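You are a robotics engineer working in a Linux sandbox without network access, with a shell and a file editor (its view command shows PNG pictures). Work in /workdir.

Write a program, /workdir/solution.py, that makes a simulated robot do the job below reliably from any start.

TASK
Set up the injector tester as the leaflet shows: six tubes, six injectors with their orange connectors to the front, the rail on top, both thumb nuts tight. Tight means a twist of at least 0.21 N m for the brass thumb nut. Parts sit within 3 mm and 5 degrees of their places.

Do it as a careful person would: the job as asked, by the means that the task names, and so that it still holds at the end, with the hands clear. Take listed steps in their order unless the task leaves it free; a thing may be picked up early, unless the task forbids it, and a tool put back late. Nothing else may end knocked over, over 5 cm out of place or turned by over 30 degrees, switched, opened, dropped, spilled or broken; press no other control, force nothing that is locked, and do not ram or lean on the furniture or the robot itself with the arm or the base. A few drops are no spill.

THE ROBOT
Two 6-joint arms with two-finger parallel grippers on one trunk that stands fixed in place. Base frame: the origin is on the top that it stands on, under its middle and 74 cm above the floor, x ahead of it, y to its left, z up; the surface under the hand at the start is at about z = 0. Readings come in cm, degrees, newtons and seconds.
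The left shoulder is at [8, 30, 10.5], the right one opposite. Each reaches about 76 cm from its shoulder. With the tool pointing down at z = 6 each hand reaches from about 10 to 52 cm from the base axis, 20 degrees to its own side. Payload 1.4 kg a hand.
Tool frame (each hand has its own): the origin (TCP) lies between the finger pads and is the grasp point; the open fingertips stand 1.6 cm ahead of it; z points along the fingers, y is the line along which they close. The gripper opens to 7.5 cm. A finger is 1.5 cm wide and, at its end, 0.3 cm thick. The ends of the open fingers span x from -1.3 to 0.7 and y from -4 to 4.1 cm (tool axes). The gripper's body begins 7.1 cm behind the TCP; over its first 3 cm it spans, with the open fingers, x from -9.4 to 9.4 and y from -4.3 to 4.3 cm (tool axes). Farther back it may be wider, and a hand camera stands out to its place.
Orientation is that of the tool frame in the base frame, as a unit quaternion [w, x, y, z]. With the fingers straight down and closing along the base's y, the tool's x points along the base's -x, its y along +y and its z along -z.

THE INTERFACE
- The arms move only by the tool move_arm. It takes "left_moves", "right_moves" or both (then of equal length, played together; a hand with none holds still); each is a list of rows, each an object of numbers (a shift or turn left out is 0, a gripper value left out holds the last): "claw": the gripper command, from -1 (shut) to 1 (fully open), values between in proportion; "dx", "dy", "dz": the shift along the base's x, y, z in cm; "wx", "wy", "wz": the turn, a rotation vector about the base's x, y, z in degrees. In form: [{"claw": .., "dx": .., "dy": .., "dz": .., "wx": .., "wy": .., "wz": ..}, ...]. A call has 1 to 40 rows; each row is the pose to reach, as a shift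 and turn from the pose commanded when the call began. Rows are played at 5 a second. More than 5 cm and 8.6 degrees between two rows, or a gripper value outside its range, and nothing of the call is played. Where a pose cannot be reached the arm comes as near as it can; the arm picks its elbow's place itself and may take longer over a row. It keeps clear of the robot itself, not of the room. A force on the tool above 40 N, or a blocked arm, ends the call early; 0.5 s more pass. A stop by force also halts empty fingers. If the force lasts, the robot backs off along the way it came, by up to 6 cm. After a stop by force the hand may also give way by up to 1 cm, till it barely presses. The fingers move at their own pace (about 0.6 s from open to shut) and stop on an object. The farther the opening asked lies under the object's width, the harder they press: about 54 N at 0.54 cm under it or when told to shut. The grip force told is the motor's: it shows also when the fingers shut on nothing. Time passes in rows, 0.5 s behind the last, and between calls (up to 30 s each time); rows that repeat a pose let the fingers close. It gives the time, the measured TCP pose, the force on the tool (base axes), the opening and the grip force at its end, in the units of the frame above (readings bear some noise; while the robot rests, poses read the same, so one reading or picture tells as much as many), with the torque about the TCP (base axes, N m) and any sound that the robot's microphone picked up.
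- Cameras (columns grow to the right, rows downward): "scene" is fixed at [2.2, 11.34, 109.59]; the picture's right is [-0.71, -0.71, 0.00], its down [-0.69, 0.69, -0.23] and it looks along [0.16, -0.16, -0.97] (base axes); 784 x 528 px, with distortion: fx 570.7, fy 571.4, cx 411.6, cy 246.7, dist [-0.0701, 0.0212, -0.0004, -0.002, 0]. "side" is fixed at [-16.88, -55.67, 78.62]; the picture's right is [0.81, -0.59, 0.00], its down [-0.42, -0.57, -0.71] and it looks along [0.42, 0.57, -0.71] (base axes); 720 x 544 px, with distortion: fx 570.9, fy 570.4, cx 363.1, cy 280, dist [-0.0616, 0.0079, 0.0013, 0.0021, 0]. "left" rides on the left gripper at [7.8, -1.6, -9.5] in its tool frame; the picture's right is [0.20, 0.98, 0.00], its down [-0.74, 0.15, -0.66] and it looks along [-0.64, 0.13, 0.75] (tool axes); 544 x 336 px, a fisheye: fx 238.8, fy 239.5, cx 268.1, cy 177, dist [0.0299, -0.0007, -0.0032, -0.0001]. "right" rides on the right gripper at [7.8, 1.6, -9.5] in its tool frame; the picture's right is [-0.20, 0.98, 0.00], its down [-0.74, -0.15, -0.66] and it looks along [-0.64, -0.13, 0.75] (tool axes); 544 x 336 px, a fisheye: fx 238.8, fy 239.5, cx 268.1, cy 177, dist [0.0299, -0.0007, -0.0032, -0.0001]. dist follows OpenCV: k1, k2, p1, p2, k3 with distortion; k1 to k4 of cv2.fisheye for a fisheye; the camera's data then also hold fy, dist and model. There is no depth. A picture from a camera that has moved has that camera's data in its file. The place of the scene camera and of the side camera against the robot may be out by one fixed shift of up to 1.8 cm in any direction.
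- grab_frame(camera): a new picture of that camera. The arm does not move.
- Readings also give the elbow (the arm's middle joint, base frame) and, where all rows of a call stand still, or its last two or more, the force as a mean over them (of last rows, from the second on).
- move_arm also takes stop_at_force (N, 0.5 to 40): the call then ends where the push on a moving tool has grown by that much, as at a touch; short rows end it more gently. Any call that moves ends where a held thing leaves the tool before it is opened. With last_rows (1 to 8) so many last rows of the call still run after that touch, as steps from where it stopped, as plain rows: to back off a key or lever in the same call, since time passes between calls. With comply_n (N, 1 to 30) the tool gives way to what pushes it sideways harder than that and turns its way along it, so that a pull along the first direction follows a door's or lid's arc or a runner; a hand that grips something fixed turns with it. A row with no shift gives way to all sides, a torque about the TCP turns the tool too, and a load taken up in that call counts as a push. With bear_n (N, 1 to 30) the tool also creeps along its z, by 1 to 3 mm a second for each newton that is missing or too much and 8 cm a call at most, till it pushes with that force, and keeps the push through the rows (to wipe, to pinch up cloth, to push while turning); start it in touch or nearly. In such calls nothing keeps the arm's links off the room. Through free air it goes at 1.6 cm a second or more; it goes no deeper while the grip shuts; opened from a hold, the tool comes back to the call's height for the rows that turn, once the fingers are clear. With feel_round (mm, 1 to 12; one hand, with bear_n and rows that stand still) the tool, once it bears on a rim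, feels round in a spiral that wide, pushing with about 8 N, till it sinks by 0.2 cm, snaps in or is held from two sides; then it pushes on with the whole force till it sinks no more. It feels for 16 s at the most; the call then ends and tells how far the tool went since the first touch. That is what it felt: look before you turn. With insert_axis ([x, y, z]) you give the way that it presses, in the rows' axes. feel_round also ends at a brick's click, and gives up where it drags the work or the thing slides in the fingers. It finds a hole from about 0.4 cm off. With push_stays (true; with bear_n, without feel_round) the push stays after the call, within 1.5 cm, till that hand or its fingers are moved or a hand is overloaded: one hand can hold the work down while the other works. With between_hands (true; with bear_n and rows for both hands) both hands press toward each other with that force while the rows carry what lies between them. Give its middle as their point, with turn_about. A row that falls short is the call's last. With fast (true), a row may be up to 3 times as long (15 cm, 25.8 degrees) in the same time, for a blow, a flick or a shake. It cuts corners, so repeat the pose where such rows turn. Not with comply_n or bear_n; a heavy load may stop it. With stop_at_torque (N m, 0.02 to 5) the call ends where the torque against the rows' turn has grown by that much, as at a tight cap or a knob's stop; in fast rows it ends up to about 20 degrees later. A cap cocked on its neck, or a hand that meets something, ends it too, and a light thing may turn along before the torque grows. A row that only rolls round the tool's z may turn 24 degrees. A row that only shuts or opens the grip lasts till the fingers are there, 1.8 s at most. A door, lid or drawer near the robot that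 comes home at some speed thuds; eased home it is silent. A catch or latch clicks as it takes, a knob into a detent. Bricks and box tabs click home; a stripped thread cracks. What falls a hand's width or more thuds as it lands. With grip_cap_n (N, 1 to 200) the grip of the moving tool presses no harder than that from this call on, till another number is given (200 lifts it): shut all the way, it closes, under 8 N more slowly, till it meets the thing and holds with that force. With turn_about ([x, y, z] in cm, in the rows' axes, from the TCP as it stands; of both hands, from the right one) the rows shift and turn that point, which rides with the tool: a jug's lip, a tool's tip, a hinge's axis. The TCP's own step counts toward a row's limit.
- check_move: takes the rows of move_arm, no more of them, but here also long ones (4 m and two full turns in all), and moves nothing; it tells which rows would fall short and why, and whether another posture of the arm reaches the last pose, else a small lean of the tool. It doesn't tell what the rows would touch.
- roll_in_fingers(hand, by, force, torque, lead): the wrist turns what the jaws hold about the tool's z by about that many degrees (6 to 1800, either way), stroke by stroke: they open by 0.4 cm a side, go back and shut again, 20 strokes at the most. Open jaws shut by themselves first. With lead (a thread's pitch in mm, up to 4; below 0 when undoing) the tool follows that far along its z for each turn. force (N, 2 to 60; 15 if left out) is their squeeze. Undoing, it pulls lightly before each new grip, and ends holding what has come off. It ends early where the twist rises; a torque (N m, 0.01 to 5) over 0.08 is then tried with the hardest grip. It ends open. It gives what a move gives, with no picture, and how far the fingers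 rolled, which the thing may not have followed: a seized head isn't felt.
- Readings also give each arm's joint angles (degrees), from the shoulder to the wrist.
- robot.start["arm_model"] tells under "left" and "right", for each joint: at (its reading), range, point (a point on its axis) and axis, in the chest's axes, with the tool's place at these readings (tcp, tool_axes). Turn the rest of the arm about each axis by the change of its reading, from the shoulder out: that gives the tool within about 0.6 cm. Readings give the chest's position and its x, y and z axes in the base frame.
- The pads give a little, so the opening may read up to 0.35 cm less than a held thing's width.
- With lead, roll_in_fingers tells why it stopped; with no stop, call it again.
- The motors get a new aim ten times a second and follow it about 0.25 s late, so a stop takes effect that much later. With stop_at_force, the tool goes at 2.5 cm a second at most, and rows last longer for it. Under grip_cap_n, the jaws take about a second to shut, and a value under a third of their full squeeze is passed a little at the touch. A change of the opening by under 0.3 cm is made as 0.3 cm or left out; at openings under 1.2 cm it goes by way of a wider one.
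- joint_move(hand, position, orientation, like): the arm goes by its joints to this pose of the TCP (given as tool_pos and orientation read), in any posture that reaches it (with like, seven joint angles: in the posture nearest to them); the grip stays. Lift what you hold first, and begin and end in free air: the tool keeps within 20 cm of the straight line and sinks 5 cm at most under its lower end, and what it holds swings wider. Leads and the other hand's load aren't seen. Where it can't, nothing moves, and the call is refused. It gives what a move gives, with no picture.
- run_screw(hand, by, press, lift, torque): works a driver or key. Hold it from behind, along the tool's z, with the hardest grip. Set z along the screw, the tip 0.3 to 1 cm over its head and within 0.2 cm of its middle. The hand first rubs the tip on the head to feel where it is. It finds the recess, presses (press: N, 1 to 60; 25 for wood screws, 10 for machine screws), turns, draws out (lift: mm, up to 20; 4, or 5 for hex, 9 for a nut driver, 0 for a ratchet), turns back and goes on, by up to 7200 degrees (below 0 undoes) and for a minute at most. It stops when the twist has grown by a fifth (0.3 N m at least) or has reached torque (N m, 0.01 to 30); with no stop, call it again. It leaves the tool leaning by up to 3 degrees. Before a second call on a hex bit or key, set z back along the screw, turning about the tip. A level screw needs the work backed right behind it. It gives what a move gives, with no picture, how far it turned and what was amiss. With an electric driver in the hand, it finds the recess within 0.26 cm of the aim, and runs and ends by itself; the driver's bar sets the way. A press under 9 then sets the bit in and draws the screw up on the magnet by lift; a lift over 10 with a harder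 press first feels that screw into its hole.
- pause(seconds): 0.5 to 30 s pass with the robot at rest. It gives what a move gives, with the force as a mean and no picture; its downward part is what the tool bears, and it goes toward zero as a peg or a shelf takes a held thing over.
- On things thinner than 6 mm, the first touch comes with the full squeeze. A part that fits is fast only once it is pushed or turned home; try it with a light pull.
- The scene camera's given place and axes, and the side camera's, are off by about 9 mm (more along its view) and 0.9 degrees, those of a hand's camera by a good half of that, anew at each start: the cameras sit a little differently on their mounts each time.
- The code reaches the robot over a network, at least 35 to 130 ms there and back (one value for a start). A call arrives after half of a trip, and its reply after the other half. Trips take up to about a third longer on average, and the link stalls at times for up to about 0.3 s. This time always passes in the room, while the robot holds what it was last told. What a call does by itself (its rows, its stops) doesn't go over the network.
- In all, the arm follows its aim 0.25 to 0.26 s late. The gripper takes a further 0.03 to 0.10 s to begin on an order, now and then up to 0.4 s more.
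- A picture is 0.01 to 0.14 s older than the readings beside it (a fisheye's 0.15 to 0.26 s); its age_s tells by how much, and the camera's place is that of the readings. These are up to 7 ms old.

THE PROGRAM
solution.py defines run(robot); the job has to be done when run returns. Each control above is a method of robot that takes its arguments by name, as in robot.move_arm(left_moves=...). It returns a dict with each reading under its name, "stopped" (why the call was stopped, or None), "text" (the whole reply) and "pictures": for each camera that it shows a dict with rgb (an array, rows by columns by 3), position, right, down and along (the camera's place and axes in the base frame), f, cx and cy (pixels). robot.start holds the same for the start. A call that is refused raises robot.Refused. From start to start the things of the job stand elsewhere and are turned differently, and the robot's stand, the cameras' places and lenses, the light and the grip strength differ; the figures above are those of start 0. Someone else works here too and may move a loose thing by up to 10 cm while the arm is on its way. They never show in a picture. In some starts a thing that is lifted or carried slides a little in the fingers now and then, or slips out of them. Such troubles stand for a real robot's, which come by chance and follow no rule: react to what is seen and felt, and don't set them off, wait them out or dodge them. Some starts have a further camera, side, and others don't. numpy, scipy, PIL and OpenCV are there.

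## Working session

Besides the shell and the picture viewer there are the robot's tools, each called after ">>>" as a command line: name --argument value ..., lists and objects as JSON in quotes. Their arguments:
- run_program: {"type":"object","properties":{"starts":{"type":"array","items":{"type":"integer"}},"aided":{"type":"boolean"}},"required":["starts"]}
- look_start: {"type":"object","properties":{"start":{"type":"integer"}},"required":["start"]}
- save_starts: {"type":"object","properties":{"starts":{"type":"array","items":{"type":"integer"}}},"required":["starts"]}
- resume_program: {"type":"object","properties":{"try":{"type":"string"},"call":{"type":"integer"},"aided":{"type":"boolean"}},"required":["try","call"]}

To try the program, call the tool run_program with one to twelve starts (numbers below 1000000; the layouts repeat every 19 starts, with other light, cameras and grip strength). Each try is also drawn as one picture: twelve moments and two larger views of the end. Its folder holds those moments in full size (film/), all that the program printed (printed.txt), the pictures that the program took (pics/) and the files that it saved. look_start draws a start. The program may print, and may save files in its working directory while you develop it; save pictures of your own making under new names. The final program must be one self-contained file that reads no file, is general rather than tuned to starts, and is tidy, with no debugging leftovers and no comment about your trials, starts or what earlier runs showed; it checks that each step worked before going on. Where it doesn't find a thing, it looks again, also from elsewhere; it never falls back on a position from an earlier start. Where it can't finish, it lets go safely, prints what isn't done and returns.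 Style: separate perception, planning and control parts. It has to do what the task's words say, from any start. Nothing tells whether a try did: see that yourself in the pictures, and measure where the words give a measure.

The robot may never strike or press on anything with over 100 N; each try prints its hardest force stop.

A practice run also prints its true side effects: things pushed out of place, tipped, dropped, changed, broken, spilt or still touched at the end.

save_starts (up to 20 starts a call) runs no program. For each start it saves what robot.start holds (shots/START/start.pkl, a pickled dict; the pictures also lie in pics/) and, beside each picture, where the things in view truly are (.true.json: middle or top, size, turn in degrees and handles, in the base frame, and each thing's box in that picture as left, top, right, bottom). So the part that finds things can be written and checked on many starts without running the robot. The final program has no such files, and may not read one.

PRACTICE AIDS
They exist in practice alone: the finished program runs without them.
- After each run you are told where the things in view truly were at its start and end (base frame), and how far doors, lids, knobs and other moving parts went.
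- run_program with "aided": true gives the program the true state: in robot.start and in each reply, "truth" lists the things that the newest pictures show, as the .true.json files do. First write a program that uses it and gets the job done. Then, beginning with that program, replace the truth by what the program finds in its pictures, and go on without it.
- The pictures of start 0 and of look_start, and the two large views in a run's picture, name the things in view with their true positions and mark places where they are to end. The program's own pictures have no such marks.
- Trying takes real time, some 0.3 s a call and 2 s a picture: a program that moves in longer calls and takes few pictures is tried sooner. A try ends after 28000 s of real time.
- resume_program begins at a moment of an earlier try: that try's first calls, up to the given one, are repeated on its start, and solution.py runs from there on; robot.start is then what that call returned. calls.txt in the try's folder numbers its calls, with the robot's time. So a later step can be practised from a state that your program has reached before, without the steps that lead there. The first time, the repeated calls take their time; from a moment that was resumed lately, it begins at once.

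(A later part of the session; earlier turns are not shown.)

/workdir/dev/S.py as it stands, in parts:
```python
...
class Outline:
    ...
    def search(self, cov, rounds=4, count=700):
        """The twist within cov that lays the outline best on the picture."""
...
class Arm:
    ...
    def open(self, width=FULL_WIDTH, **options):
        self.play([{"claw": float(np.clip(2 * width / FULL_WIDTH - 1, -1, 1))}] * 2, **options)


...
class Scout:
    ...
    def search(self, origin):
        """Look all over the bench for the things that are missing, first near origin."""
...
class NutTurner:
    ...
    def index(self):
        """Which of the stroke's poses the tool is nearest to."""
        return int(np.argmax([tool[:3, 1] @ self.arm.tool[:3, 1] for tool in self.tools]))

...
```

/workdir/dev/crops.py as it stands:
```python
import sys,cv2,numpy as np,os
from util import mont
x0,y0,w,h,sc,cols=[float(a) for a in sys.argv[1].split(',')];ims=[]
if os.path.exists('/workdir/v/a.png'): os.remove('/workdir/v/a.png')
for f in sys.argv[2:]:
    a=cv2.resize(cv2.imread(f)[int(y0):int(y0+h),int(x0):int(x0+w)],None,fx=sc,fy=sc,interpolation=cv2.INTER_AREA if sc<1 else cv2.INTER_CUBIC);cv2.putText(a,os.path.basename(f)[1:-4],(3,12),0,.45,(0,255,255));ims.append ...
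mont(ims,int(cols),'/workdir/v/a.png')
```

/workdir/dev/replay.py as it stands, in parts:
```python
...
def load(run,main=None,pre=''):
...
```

```bash
cd /workdir
for s in 0 1 2 4 6 8 9 11 15 17; do echo "== $s"; grep -E "DROPPED" runs/019_start$s/notes.txt | tail -1 | sed 's/.*nut [0-9.]* //; s/[][,]//g; s/\.0 / /g' | cut -c1-260;  grep -E "survey" runs/019_start$s/notes.txt | sed -n 7p | python3 -c "
import sys
l=sys.stdin.read();print('   ',[t for t in eval(l[l.index('survey')+7:]) if t[4]>5 or t[1]==0])"; done
```

```text
== 0
(31.3 24.3 1.5 -111 90 -0.6 3.6) (47.8 32.1 1.5 -107 90 -0.2 3.2)
    [('tub', 2, 26, 26, 91), ('tub', 2, 43, 34, 90), ('thu', 0, 50, -23, 0)]
== 1
(22 38.3 1.5 -129 90 -0.3 3.4) (30.8 -31.3 3.1 115 90 2 4.2) (33.6 30.8 1.5 -119 90 -0.1 3.1)
    [('tub', 2, 26, 35, 90), ('tub', 2, 38, 28, 89), ('inj', 1, 28, -35, 90), ('lea', 0, 52, -13, 0), ('tub', 0, 36, -36, 90), ('thu', 0, 41, -21, 0)]
== 2
(33.8 23.6 1.5 84 90 -0.1 3.2) (49 29.3 1.5 -21 90 -0.6 3.7)
    [('tub', 2, 28, 24, 90), ('tub', 2, 47, 25, 91), ('thu', 0, 46, -28, 0)]
== 4
(12.2 23.9 1.5 15 90 -0.3 3.3) (12.5 36.2 1.5 160 90 -0.6 3.6) (22.9 30.4 1.5 -104 90 -0.6 3.6) (49.4 -28 1 170 180 0 1.9)
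    [('tub', 2, 14, 20, 87), ('tub', 2, 28, 29, 90), ('tub', 1, 11, 31, 90), ('tub', 0, 12, 21, 0), ('thu', 0, 49, -28, 180)]
== 6
(35.7 48.8 1.5 -73 90 -0.6 3.6) (59.3 37.8 1.5 -94 90 -0.3 3.3) (39.7 -25.3 1 55 180 0 1.9)
    [('tub', 2, 31, 47, 90), ('tub', 2, 54, 38, 90), ('thu', 0, 39, -25, 180), ('thu', 0, 64, -66, 180)]
== 8
(17.4 27.8 1.5 -178 90 -0.2 3.3) (54.2 32.2 1.5 -104 90 -0.4 3.5) (47.4 -23.8 1 151 180 0 1.9)
    [('tub', 2, 49, 34, 90), ('tub', 2, 17, 23, 90), ('thu', 0, 47, -24, 180)]
== 9
(33.5 45.2 4.8 -128 36 -0.5 10.1) (49.5 59 1.5 -68 90 -0.5 3.5) (39.5 -2.9 1.2 -68 53 -0.8 3.3)
    [('tub', 2, 45, 57, 90), ('tub', 2, 29, 19, 88), ('hol', 0, 23, -10, 0), ('tub', 0, 33, 43, 0), ('thu', 0, 39, -3, 180)]
== 11
(33.7 30.4 1.5 -64 90 0 3.1) (55 28.5 1.5 -100 90 -0.2 3.2) (40.6 18.8 1.5 -135 90 -0.1 3.2)
    [('tub', 2, 29, 29, 90), ('tub', 2, 49, 30, 90), ('tub', 2, 37, 23, 90), ('tub', 0, 29, 5, 90)]
== 15
(23.8 -17.4 0.9 140 90 -0.2 2.0) (25.1 38.7 1.5 -174 90 -0.6 3.7) (33.7 44.1 1.5 -164 90 -0.1 3.2) (40.2 53.2 1.5 -17 90 -0.6 3.7)
    [('tub', 2, 24, 44, 90), ('tub', 2, 35, 39, 88), ('tub', 2, 39, 48, 90), ('inj', 2, 22, -20, 88), ('hol', 0, 31, -28, 0), ('thu', 0, 48, -20, 0)]
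== 17
(23.2 2 1.5 -171 90 -0.5 3.5) (31.3 27.4 1.5 -79 90 -0.6 3.7)
    [('tub', 2, 24, -3, 87), ('tub', 2, 26, 27, 90), ('tub', 2, 36, -24, 90), ('lea', 0, 56, -22, 1), ('tub', 0, 37, -34, 0), ('thu', 0, 47, -29, 180)]
```

```bash
cd /workdir; grep -E "PLAN inj|check inj|lowered|align|gripped" runs/019_start2/notes.txt | sed -n '/PLAN inj/,$p' | head -12 | cut -c1-200; grep -h "CARRY TROUBLE" runs/019_start{8,9,11}/notes.txt | grep -v injected | cut -c1-150
```

```text
[171] == PLAN injector right grip 0 4.97 [ 27.6  -41.14   0.61 -11.16   0.17] -> [31.25  1.8  10.4   0.02  0.  ] [ 0.5  -0.01 -0.87]
[180] gripped 1.77 [-1.6 -0.6  1.9] 57.1
[192] == PLAN injector right grip 0 5.02 [ 27.71 -40.96   0.67 -10.86   0.16] -> [31.25  1.8  10.4   0.03  0.  ] [ 0.38 -0.01 -0.92]
[199] gripped 1.78 [-0.5 -0.4  0.7] 56.7
[204] align [-0.27 -0.02  0.52 -0.07 -0.13  0.19] ([30.5, 1.9, 16.7], -90.0, 1, [13.2, 20.1])
[209] align [ 0.15  0.1   0.01  0.25 -0.2  -0.  ] ([30.9, 2.0, 16.2], -90.0, 1, [12.7, 19.6])
[212] align [ 0.07 -0.01  0.01  0.17 -0.2  -0.01] ([30.8, 1.9, 16.2], -90.0, 1, [12.7, 19.6])
[223] lowered 0 [-0.02  0.02  0.05  0.38 -0.31  0.07] ([30.7, 1.9, 13.8], -90.0, 1, [10.4, 17.2])
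[226] check injector 1 0.96 114 0.69  [ 0.01 -0.02  0.03  0.02  0.13 -2.88] ([30.7, 1.9, 13.8], -94.0, 0, [10.4, 17.2])
[226] == PLAN injector right grip 0 4.31 [ 34.13 -42.25   0.72 -13.58   0.04] -> [ 31.23 -12.01  10.4   -0.03   0.  ] [ 0.25 -0.06 -0.97]
[235] gripped 1.76 [ 1.2 -0.3  2.8] 57.4
[248] == PLAN injector right grip 0 3.98 [ 28.76 -36.02   0.71 -10.78   0.07] -> [ 31.22 -12.02  10.4   -0.04   0.  ] [ 0.26 -0.   -0.97]
[321] CARRY TROUBLE there is no room to take the thumb nut as planned []
[337] CARRY TROUBLE there is no room to take the thumb nut as planned []
[365] CARRY TROUBLE the right arm stopped: stopped in row 2 (right hand): the force on the tool passed its limit at 42 N (the readings are from after 
[382] CARRY TROUBLE there is no room to take the thumb nut as planned ['stops so far: 1, the hardest at 42 N']
[407] CARRY TROUBLE the right arm stopped: stopped in row 2 (right hand): the arm was blocked (hand on something outside); the commanded pose is now t
[424] CARRY TROUBLE there is no room to take the thumb nut as planned ['stops so far: 2, the hardest at 42 N']
[439] CARRY TROUBLE the thumb nut is not in the fingers as it should be ['stops so far: 2, the hardest at 42 N']
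[469] CARRY TROUBLE there is no room to take the thumb nut as planned ['stops so far: 2, the hardest at 42 N']
[493] CARRY TROUBLE the fingers missed the thumb nut ['stops so far: 3, the hardest at 42 N']
[96] CARRY TROUBLE the tube is not in the fingers as it should be []
```

```bash
cd /workdir/dev; python3 - <<'E'
from util import *
import re
L=pickle.load(open('../runs/019_start2/log.pkl','rb'))
for i in range(219,227):
    n,kw,r,dt=L[i]
    if n=='move_arm': print(i,len(kw['right_moves']),r['right_tool_pos'],r['right_gripper_width'],r['right_wrist_force'],{k:round(v,2) for k,v in kw['right_moves'][-1].items() if k[0] in 'dc'})
out=[];ins=[]
for f in sorted(glob.glob('../runs/01[89]*/notes.txt')):
    last=None
    for l in open(f):
        if 'PLAN inj' in l: g=l.split()[6]
        if 'lowered' in l and 'None' not in l: last=float(l.split('], ')[1].split(',')[0])
        m=re.search(r'check injector \d ([\d.]+) \d+ ([\d.]+).*?\[(.*?)\] \(\[.*?\], ([-\d.]+)',l)
        if m and float(m[2])>.3:
            e=(round(float(m[3].split()[5]),1),int(float(m[4])+90))
            if last is not None: out.append((int(g),int(last+90),*e));last=None
            else: ins.append(e)
o=np.array(out);i=np.array(ins)
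for g in (0,1):
    k=o[o[:,0]==g];print('grip',g,len(k),'held yaw',np.unique(k[:,1],return_counts=True),'after',np.unique(k[:,3],return_counts=True),'meas err',(k[:,2]-k[:,3]).mean(),(k[:,2]-k[:,3]).std(),np.abs(k[:,2]).max())
print('inspect',len(i),(i[:,0]-i[:,1]).std(),np.sort(np.abs(i[:,0]-i[:,1]))[-6:])
E
awk -F'[][]' '$2>=86 && $2<=110' ../runs/019_start11/notes.txt | grep -v -E "look|down" | cut -c1-170 | head -16; python3 crops.py 200,60,700,560,0.55,3 ../runs/019_start2/o0223_load.jpg ../runs/019_start2/o0226_placed.jpg ../runs/019_start11/o0096_load.jpg
```

```text
219 2 [31.88, 0.85, 15.27] 1.76 [1.5, 1.4, 2.1] {'dx': 0.07, 'dy': -0.01, 'dz': -0.34}
220 2 [31.91, 0.78, 15.19] 1.76 [1.3, 2.7, 5.9] {'dx': -0.0, 'dy': -0.05, 'dz': -0.28}
221 2 [31.92, 0.81, 15.16] 1.76 [-2.4, -1.2, 5.5] {'dx': -0.02, 'dy': 0.0, 'dz': -0.2}
222 2 [31.86, 0.84, 15.13] 1.76 [0.0, 1.2, 11.8] {'dx': -0.03, 'dy': -0.02, 'dz': -0.17}
224 2 [31.9, 0.82, 14.84] 2.56 [-0.7, -1.1, 1.6] {'claw': -0.31}
225 4 [31.96, 0.81, 18.84] 2.56 [-2.5, -3.4, -2.0] {'dx': -0.02, 'dy': -0.03, 'dz': 4.19}
grip 0 37 held yaw (array([-1.,  0.,  1.]), array([ 1, 32,  4])) after (array([-4., -1.,  0.,  1.]), array([ 1,  1, 30,  5])) meas err 0.02702702702702702 0.46999059717371156 2.9
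grip 1 11 held yaw (array([ -1.,   0.,   1., 180.]), array([2, 7, 1, 1])) after (array([-1.,  0.,  1.]), array([1, 9, 1])) meas err 0.09999999999999996 0.58309518948453 1.1
inspect 46 1.5328106558268235 [2.1 2.2 2.2 2.3 2.5 5.4]
[96]   load 0.08 0.43 119 [ 0.    0.   -0.    0.01 -0.02 -0.  ]
[96]   load 0.35 0.43 123 [ 0.03  0.   -0.05  0.01 -0.35 -0.  ]
[96]   load 0.70 0.43 126 [ 0.06  0.   -0.09  0.01 -0.62 -0.  ]
[96] CARRY TROUBLE the tube is not in the fingers as it should be []
[110] TROUBLE the tube is not in the fingers as it should be []
```

View /workdir/v/a.png

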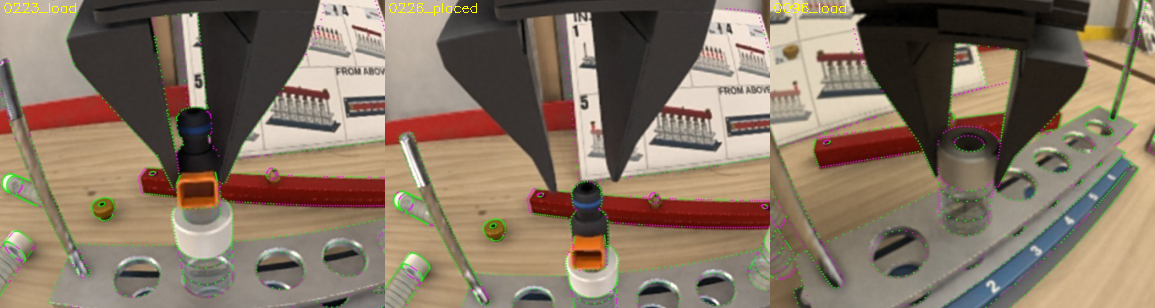

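```bash
cd /workdir; ls dev dev/src runs | head -150; wc -l dev/src/*
```

```text
dev:
R.py
S.py
ba0.py
ba1.py
base.py
cal2.py
cam.py
chk.py
chk2.py
chk3.py
crops.py
ed.py
fing.pkl
fing.py
fing2.py
geo.py
hook.py
inj.pkl
inj2.py
k.py
kfit.py
kfit2.py
kin.py
kin0.py
lay.py
lib0.py
mk.sh
mont.py
nutlog.py
o1
o2
ortho.py
p0.py
p1.py
p10.py
p11.py
p2.py
p3.py
p4.py
p5.py
p6.py
p7.py
p8.py
p9.py
probe.sh
rail2.py
raw.py
replay.py
show0.py
shp.py
src
src_v1
src_v2
src_v3
st3.pkl
st3.py
st4.pkl
st4.py
stand1.pkl
stand1.py
stand2.pkl
stand2.py
stands.pkl
t0.py
t2.py
t3.py
t4.py
t_det.py
t_plan.py
t_rail.py
t_stand.py
trk.py
util.py
world.py
z1.py

dev/src:
00_head.py
10_kin.py
20_solid.py
25_models.py
26_things.py
30_picture.py
40_fit.py
50_calib.py
55_survey.py
57_bench.py
60_space.py
62_grasp.py
64_plan.py
70_arm.py
75_eyes.py
78_scout.py
80_carry.py
85_nuts.py
90_job.py

runs:
002_start0
003_start0
003_start19
003_start38
004_start0
005_start1
006_start1
006_start7
007_start10
008_start10
008_start12
009_start10
010_start10
011_start10
012_start10
013_start10
014_start10
015_start10
015_start12
015_start9
016_start0
016_start1
016_start10
016_start11
016_start2
016_start3
016_start4
016_start5
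016_start6
016_start7
016_start8
016_start9
017_start0
018_start13
018_start14
018_start18
018_start3
019_start0
019_start1
019_start11
019_start15
019_start17
019_start2
019_start4
019_start6
019_start8
019_start9
   104 dev/src/00_head.py
    74 dev/src/10_kin.py
   165 dev/src/20_solid.py
    42 dev/src/25_models.py
    37 dev/src/26_things.py
   109 dev/src/30_picture.py
   158 dev/src/40_fit.py
   110 dev/src/50_calib.py
   137 dev/src/55_survey.py
   128 dev/src/57_bench.py
   149 dev/src/60_space.py
   134 dev/src/62_grasp.py
   151 dev/src/64_plan.py
   170 dev/src/70_arm.py
   185 dev/src/75_eyes.py
   126 dev/src/78_scout.py
   181 dev/src/80_carry.py
   139 dev/src/85_nuts.py
   190 dev/src/90_job.py
  2489 total
```

```bash
cd /workdir/dev; cat src/00_head.py src/10_kin.py src/20_solid.py src/25_models.py src/26_things.py
```

```text
"""Sets up the injector tester: six tubes, six injectors, the rail and two thumb nuts.

The file has four parts:
  geometry    rigid poses, the arms' kinematics and the shapes of the things
  perception  finding things in pictures, and calibrating the arms against the stand
  planning    choice of arm, grasp and free paths
  control     moving the arms, and the steps of the job with their checks

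Lengths are in cm, forces in N, and angles in radians unless a name says otherwise.
A pose is a 4 x 4 matrix; a twist is a shift and a rotation vector in a pose's own axes.
"""
import collections
import contextlib
import functools
import itertools

import cv2
import numpy as np
from scipy.linalg import block_diag
from scipy.spatial.distance import cdist
from scipy.spatial.transform import Rotation

DEG = np.pi / 180
HANDS = ("left", "right")
SIDE = {"left": 1, "right": -1}
UP = np.array([0.0, 0.0, 1.0])


# ======================================================================================
# Geometry: poses
# ======================================================================================

def rot_x(a):
    c, s = np.cos(a), np.sin(a)
    return np.array([[1, 0, 0], [0, c, -s], [0, s, c]])


def rot_y(a):
    c, s = np.cos(a), np.sin(a)
    return np.array([[c, 0, s], [0, 1, 0], [-s, 0, c]])


def rot_z(a):
    c, s = np.cos(a), np.sin(a)
    return np.array([[c, -s, 0], [s, c, 0], [0, 0, 1]])


def make_pose(position=(0, 0, 0), rotation=None):
    pose = np.eye(4)
    pose[:3, 3] = position
    if rotation is not None:
        pose[:3, :3] = rotation
    return pose


def inverse(pose):
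    back = pose[:3, :3].T
    return make_pose(-back @ pose[:3, 3], back)


def transform(pose, points):
    return np.asarray(points, float) @ pose[:3, :3].T + pose[:3, 3]


def shifted(pose, shift):
    return make_pose(pose[:3, 3] + shift, pose[:3, :3])


def from_twist(twist):
    return make_pose(twist[:3], cv2.Rodrigues(np.array(twist[3:], float))[0])


def twist_between(start, end):
    step = inverse(start) @ end
    return np.r_[step[:3, 3], Rotation.from_matrix(step[:3, :3]).as_rotvec()]


def adjoint(pose):
    """Turns a twist in a pose's own axes into the same motion in the axes that the pose is given in."""
    turn = pose[:3, :3]
    return np.block([[turn, np.cross(pose[:3, 3], turn.T).T], [np.zeros((3, 3)), turn]])


def unit(vectors):
    return vectors / (np.linalg.norm(vectors, axis=-1, keepdims=True) + 1e-12)


def wrap(angle):
    return (angle + np.pi) % (2 * np.pi) - np.pi


def yaw_of(pose):
    return np.arctan2(pose[1, 0] - pose[0, 1], pose[0, 0] + pose[1, 1])


def tilt_of(pose):
    return np.arccos(np.clip(pose[2, 2], -1, 1))


def spread(shift, turn_deg):
    """Covariance of a twist from standard deviations (one for all axes, or one for each)."""
    return np.diag(np.r_[np.ones(3) * shift, np.ones(3) * turn_deg * DEG] ** 2 + 1e-10)


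# ======================================================================================
# Geometry: kinematics
# ======================================================================================

JOINT_RANGE = DEG * np.array([[-148, 173], [-88, 118], [26, 175], [-88, 88], [2, 178], [-118, 118]])
SHOULDER_OUT = 2.0
UPPER_ARM = 26.4
FOREARM = np.array([24.5, 0.0, 6.0])
WRIST_DROP = 7.4
WRIST_TO_TCP = np.array([4.4, 0.0, 16.63])
TOOL_DOWN = np.diag([-1.0, 1.0, -1.0])


def arm_base(hand):
    return np.array([6.0, 30.0 * SIDE[hand], 10.5])


def arm_chain(hand, joints):
    """Points on the six joint axes, the axes, and the tool's pose."""
    side = SIDE[hand]
    turn = rot_z(-side * joints[0])
    across = turn[:, 1]
    shoulder = arm_base(hand) + SHOULDER_OUT * turn[:, 0]
    turn = turn @ rot_y(joints[1])
    elbow = shoulder + UPPER_ARM * turn[:, 2]
    turn = turn @ rot_y(joints[2] - np.pi / 2)
    knuckle = elbow + turn @ FOREARM
    turn = turn @ rot_y(joints[3] - np.pi / 2)
    wrist = knuckle - WRIST_DROP * turn[:, 2]
    swing = side * turn[:, 0]
    turn = turn @ rot_x(side * (joints[4] - np.pi / 2)) @ rot_z(side * joints[5])
    points = np.array([arm_base(hand), shoulder, elbow, knuckle, wrist, wrist])
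    axes = np.array([-side * UP, across, across, across, swing, side * turn[:, 2]])
    turn = turn @ TOOL_DOWN
    return points, axes, make_pose(wrist + turn @ WRIST_TO_TCP, turn)


def solve_joints(hand, tool):
    """Joint angles of the ideal arm for a tool pose, or None if it is out of reach."""
    side = SIDE[hand]
    wrist = transform(tool, -WRIST_TO_TCP) - arm_base(hand)
    heading = np.arctan2(wrist[1], wrist[0])
    m = rot_z(-heading) @ tool[:3, :3] @ TOOL_DOWN
    swing = np.arcsin(np.clip(-m[1, 2], -1, 1))
    pitch = np.arctan2(m[0, 2], m[2, 2])
    roll = np.arctan2(m[1, 0], m[1, 1])
    out = np.hypot(wrist[0], wrist[1]) - SHOULDER_OUT + WRIST_DROP * np.sin(pitch)
    up = wrist[2] + WRIST_DROP * np.cos(pitch)
    span, fore = np.hypot(out, up), np.hypot(FOREARM[0], FOREARM[2])
    if not 5 < span < UPPER_ARM + fore:
        return None
    lift = np.arctan2(out, up) - np.arccos((UPPER_ARM**2 + span**2 - fore**2) / (2 * UPPER_ARM * span))
    bend = (np.arccos((span**2 - UPPER_ARM**2 - fore**2) / (2 * UPPER_ARM * fore))
            + np.arctan2(FOREARM[2], FOREARM[0]))
    return np.array([-side * heading, lift, bend, pitch - lift - bend + np.pi,
                     np.pi / 2 + side * swing, side * roll])


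def joint_slack(joints):
    """Degrees that the joints have left; below 0 if one is past its end or there are no such joints."""
    if joints is None:
        return -90.0
    return min((joints - JOINT_RANGE[:, 0]).min(), (JOINT_RANGE[:, 1] - joints).min()) / DEG


def camera_mount(hand):
    """Design pose of a hand's camera in its tool frame."""
    side = SIDE[hand]
    along = unit(np.array([-0.643, 0.133 * side, 0.7545]))
    right = unit(np.array([0.202 * side, 0.979, 0.0]))
    down = unit(np.cross(along, right))
    return make_pose([7.785, -1.614 * side, -9.505], np.c_[np.cross(down, along), down, along])


# ======================================================================================
# Geometry: shapes
# ======================================================================================

# Seen at less than this sine, a face of this paint mirrors its surroundings and shows no outline.
GLARE = {"red": 0.2}


class Solid:
    """A convex solid lofted between two polygons. With a paint, its outline can be sought."""

    def __init__(self, lower, upper, paint=None, step=0.3):
        lower, upper = np.array(lower, float), np.array(upper, float)
        self.corners = np.vstack([lower, upper])
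        self.centre = self.corners.mean(0)
        self.radius = np.linalg.norm(self.corners - self.centre, axis=1).max()
        self.paint, self.glare = paint, GLARE.get(paint, 0.0)
        n = len(lower)
        lower_next, upper_next = np.roll(lower, -1, 0), np.roll(upper, -1, 0)
        normals = unit(np.vstack([np.cross(upper_next - lower, upper - lower_next),
                                  np.cross(lower, lower_next).sum(0),
                                  np.cross(upper, upper_next).sum(0)]))
        middles = np.vstack([(lower + upper + lower_next + upper_next) / 4, lower.mean(0), upper.mean(0)])
        self.normals = normals * np.sign(np.sum(normals * (middles - self.centre), 1))[:, None]
        self.offsets = np.sum(self.normals * middles, 1)
        points, tangents, faces = [], [], []
        for i in range(n):
            for a, b, other in ((lower[i], lower_next[i], n), (upper[i], upper_next[i], n + 1),
                                (lower[i], upper[i], (i - 1) % n)):
                count = max(1, round(np.linalg.norm(b - a) / step))
                points += [a + (b - a) * (k + 0.5) / count for k in range(count)]
                tangents += [unit(b - a)] * count
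                faces += [(i, other)] * count
        self.points, self.tangents, self.faces = np.array(points), np.array(tangents), np.array(faces)

    def outline(self, eye):
        """Points of the silhouette seen from eye, its directions, and directions that lead outside."""
        heights = (self.normals @ eye - self.offsets)[self.faces]
        rim = (heights.min(1) <= 0) & (heights.max(1) > self.glare * np.linalg.norm(self.points - eye, axis=1))
        points, tangents = self.points[rim], self.tangents[rim]
        outward = unit(np.cross(tangents, points - eye))
        return points, tangents, outward * np.sign(np.sum(outward * (points - self.centre), 1))[:, None]

    def hides(self, eye, points, margin):
        """Which points the solid, grown by margin, hides from eye."""
        rays = points - eye
        along = np.clip(rays @ (self.centre - eye) / np.sum(rays * rays, 1), 0, 1)
        hidden = np.linalg.norm(eye + along[:, None] * rays - self.centre, axis=1) < self.radius + margin
        if hidden.any():
            room = self.offsets + margin - self.normals @ eye
            rate = rays[hidden] @ self.normals.T + 1e-12
            cut = room / rate
            hidden[hidden] = np.where(rate < 0, cut, 0).max(1) < np.where(rate > 0, cut, 1).min(1, initial=1)
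        return hidden

    def distance(self, points):
        """About how far points lie outside the solid."""
        return (points @ self.normals.T - self.offsets).max(1)


class Ring:
    """The rim of a hole in a face that looks along +z; its far side shows lower by depth."""

    def __init__(self, centre, radius, paint, depth=0.0, count=24):
        angles = np.arange(count) * 2 * np.pi / count
        self.outward = np.c_[np.cos(angles), np.sin(angles), np.zeros(count)]
        self.points = centre + radius * self.outward
        self.points = np.vstack([self.points, self.points - depth * UP])
        self.outward = np.vstack([self.outward, self.outward])
        self.paint = paint

    def outline(self, eye):
        to_eye = unit(eye - self.points)
        near = np.sum(to_eye * self.outward, 1) > 0
        seen = (to_eye[:, 2] > 0.2) & (near == (np.arange(len(near)) < len(near) // 2))
        return self.points[seen], np.cross(UP, self.outward[seen]), self.outward[seen]


class Band(Ring):
    """A painted band round a shaft."""

    def __init__(self, radius, z0, z1, paint):
        super().__init__(z1 * UP, radius, paint, z1 - z0, 28)

    def outline(self, eye):
        seen = np.sum(unit(eye - self.points) * self.outward, 1) > 0.25
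        seen &= np.linalg.norm(eye - self.points, axis=1) < 30
        across = np.outer(np.repeat([1, -1], len(seen) // 2), UP)
        return self.points[seen], np.cross(UP, self.outward[seen]), across[seen]


class Graduation(Ring):
    """A thin dark line round a glass, which shows only from near and from the side."""

    def __init__(self, height, radius):
        super().__init__(height * UP, radius, "line", count=20)

    def outline(self, eye):
        to_eye = eye - self.points
        seen = (np.linalg.norm(to_eye, axis=1) < 24) & (np.abs(np.sum(unit(to_eye) * self.outward, 1)) > 0.3)
        seen[len(seen) // 2:] &= np.sum(to_eye * self.outward, 1)[len(seen) // 2:] > 0
        return self.points[seen], np.cross(UP, self.outward[seen]), self.outward[seen]


def rectangle(x0, x1, y0, y1, z):
    return np.array([[x0, y0, z], [x1, y0, z], [x1, y1, z], [x0, y1, z]], float)


def block(half_x, half_y, z0, z1, paint=None, step=0.5):
    return Solid(rectangle(-half_x, half_x, -half_y, half_y, z0),
                 rectangle(-half_x, half_x, -half_y, half_y, z1), paint, step)


def drum(radius, z0, z1, paint=None, y=0.0, top_radius=None, sides=24, step=0.25):
    angles = np.arange(sides) * 2 * np.pi / sides
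    circle = 1.004 * np.c_[np.cos(angles), np.sin(angles), np.zeros(sides)]
    return Solid(radius * circle + [0, y, z0], (top_radius or radius) * circle + [0, y, z1], paint, step)


@functools.lru_cache(maxsize=None)
def surface_points(shape):
    """Points spread over a shape's surface, more densely on small solids and on edges."""
    clouds = []
    for solid in shape:
        if isinstance(solid, Solid):
            spacing = np.clip(solid.radius / 9, 0.9, 2.5)
            low, high = solid.corners.min(0), solid.corners.max(0)
            grid = np.stack(np.meshgrid(*[np.linspace(a, b, int((b - a) / spacing) + 2)
                                          for a, b in zip(low, high)]), -1).reshape(-1, 3)
            heights = grid @ solid.normals.T - solid.offsets
            grid -= heights.max(1)[:, None] * solid.normals[heights.argmax(1)]
            clouds += [solid.corners, solid.points,
                       grid[(np.abs(heights.max(1)) < 0.6 * spacing) & (solid.distance(grid) < 0.02)]]
    points = np.vstack(clouds)
    return points[np.unique(np.floor(points / 0.8), axis=0, return_index=True)[1]]


class Body:
    """A shape (a tuple of solids and rings) at a pose, with the covariance of that pose."""

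    def __init__(self, shape, pose, cov=None):
        self.shape, self.pose, self.cov = shape, pose, cov

    @property
    def position(self):
        return self.pose[:3, 3]

    @property
    def solids(self):
        return [piece for piece in self.shape if isinstance(piece, Solid)]

    @property
    def surface(self):
        return transform(self.pose, surface_points(self.shape))

    def distance(self, points):
        local = transform(inverse(self.pose), points)
        return np.min([solid.distance(local) for solid in self.solids], axis=0)

    def hides(self, eye, points, margin=0.1):
        back = inverse(self.pose)
        eye, points = transform(back, eye), transform(back, points)
        return np.any([solid.hides(eye, points, margin) for solid in self.solids], axis=0)


FINGER_SECTIONS = np.array([
    [[-0.52, 0.01, 1.58], [0.59, 0.01, 1.59], [0.63, 0.28, 1.60], [-0.45, 0.28, 1.60]],
    [[-2.44, 0.05, -0.63], [0.71, 0.04, -0.83], [0.67, 0.75, -1.17], [-2.80, 0.71, -1.00]],
    [[-6.53, 0.35, -5.17], [0.55, 0.33, -5.25], [0.65, 2.53, -5.38], [-6.50, 2.54, -5.20]]])


@functools.lru_cache(maxsize=None)
def gripper_shape(hand, width):
    """The fingers at an opening, their slide and the gripper's body, in the tool frame."""
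    side, half, shape = SIDE[hand], width / 2, []
    for way, root in ((side, -6.87), (-side, -6.15)):
        sections = np.array([*FINGER_SECTIONS, FINGER_SECTIONS[2] * [1, 1, 0] + [0, 0, root]])
        sections = (sections + [0, half, 0]) * [1, way, 1]
        shape += [Solid(a, b, "black", 0.2) for a, b in zip(sections, sections[1:])]
    slide = [rectangle(-1, 0.75, side * (half - 3.54), side * (half + 1), z) for z in (-6.39, -7.2)]
    housing = [rectangle(-9.4, 0.75, -max(half + 2, 4.6), max(half + 2, 4.6), z) for z in (-6.8, -11)]
    return (*shape, Solid(*slide, "black"), Solid(*housing))


def row_of_balls(start, end, radius, count):
    return np.c_[np.linspace(start, end, count), np.full(count, radius)]


HAND_BALLS = {hand: np.vstack([row_of_balls([-4.4, 0, -11], [-4.4, 0, -19], 3.8, 4),
                               row_of_balls([0, 0, -14.5], [7, -1.5 * SIDE[hand], -13], 1.8, 4),
                               [8.5, -1.75 * SIDE[hand], -10.6, 2.3]]) for hand in HANDS}
# The mast and the arms' feet, with the room that the robot keeps round them.
TRUNK_BALLS = np.vstack([[0, 0, 2, 8], row_of_balls([0, 0, 7], [-12, 0, 50], 4, 12),
                         *[row_of_balls([5, y - 8, 3], [5, y + 8, 3], 6.3, 5) for y in (30, -30)],
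                         *[row_of_balls([6, y, 3], [6, y, 8], 7, 2) for y in (30, -30)]])


def arm_balls(hand, joints, tool):
    """Balls (x, y, z, radius) that cover an arm: those of its foot and upper arm, and those beyond."""
    (base, shoulder, elbow, knuckle, wrist, _), axes, _ = arm_chain(hand, joints)
    motor = wrist + 6.5 * SIDE[hand] * axes[4]
    on_hand = HAND_BALLS[hand]
    return (np.vstack([row_of_balls(base * [1, 1, 0], base, 4.5, 4), row_of_balls(shoulder, elbow, 4.2, 9)]),
            np.vstack([row_of_balls((elbow + knuckle) / 2, knuckle, 4.0, 4), row_of_balls(knuckle, motor, 4.3, 3),
                       np.c_[transform(tool, on_hand[:, :3]), on_hand[:, 3]]]))


# The stand's frame lies under its middle on the bench; x points to its back, y along it to the left.
HOLE_Y = 4.6 * (2.5 - np.arange(6))
STUD_Y = (15.2, -15.2)
FLOOR_Z = 2.0
PLATE_Z = 6.7
STUD_TOP = 20.5

STAND = (block(4.99, 19.5, 0.05, 0.37, "slate"), block(3.89, 16.93, 0.41, 1.98, "blue"),
         block(2.7, 17.02, 2.63, 2.66, "steel"), block(2.71, 17.0, PLATE_Z - 0.03, PLATE_Z, "steel"),
         *[drum(0.38, PLATE_Z, STUD_TOP, "any", y, sides=12, step=0.25) for y in STUD_Y],
         *[Ring([0, y, z], 1.57, "any", 0.18) for y in HOLE_Y for z in (2.63, 6.66)])


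# A part's frame lies in the middle of its foot, and is turned like the stand's once it is in place.
def connector():
    slant = make_pose([0, 0, 3.574], rot_y(0.378 - np.pi / 2))
    half = np.array([[0.546, -0.61], [0.546, 0.61], [0.417, 0.74], [-0.417, 0.74]])
    faces = [np.c_[np.vstack([half, -half]), np.full(8, z)] for z in (0.5, 2.414)]
    return Solid(*[transform(slant, face) for face in faces], "orange", 0.2)


TUBE = (drum(1.49, 0, 8.2, "glass"), drum(1.5, 8.2, 10, "white"), Ring([0, 0, 9.96], 0.725, "any", 0.06),
        *[Graduation(z, 1.5) for z in np.arange(1.22, 8, 1.56)])
INJECTOR = (drum(0.49, 0, 0.22, "any", top_radius=0.69), drum(0.69, 0.22, 1.6, "any"), Band(0.7, 0.59, 0.82, "green"),
            drum(0.93, 1.6, 3.2, "any"), drum(0.94, 3.2, 4.79, "black"),
            drum(0.94, 4.79, 5.39, "black", top_radius=0.54), drum(0.54, 5.39, 5.9, "black"),
            drum(0.69, 5.9, 6.59, "black"), drum(0.69, 6.59, 6.8, "black", top_radius=0.52), connector())
RAIL = (block(1.27, 16.74, 0.03, 2.54, "red", 0.35), drum(0.7, 2.54, 3.1), drum(0.55, 3.1, 3.6, "brass", sides=12),
        drum(0.57, 3.6, 4.1, "brass", top_radius=0.3, sides=12),
        *[Ring([0, y, 2.54], 0.42, "shade", count=16) for y in STUD_Y])
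NUT = (drum(0.89, 0, 0.88, "brass"), drum(1.39, 0.88, 1.75, "brass"), drum(1.39, 1.75, 1.9, "brass", top_radius=1.22),
       Ring([0, 0, 1.87], 0.4, "shade", count=12))
HOLDER = (block(5.75, 7.5, 0, 2.2, "white"),)
LEAFLET = (Solid(rectangle(0, 0.4, -21, 21, 0), rectangle(15.1, 15.5, -21, 21, 26.5), "white", 1.0),
           Solid(rectangle(1, 19.3, -12, 12, 0), rectangle(12, 12.4, -12, 12, 20), None, 2.0))
```

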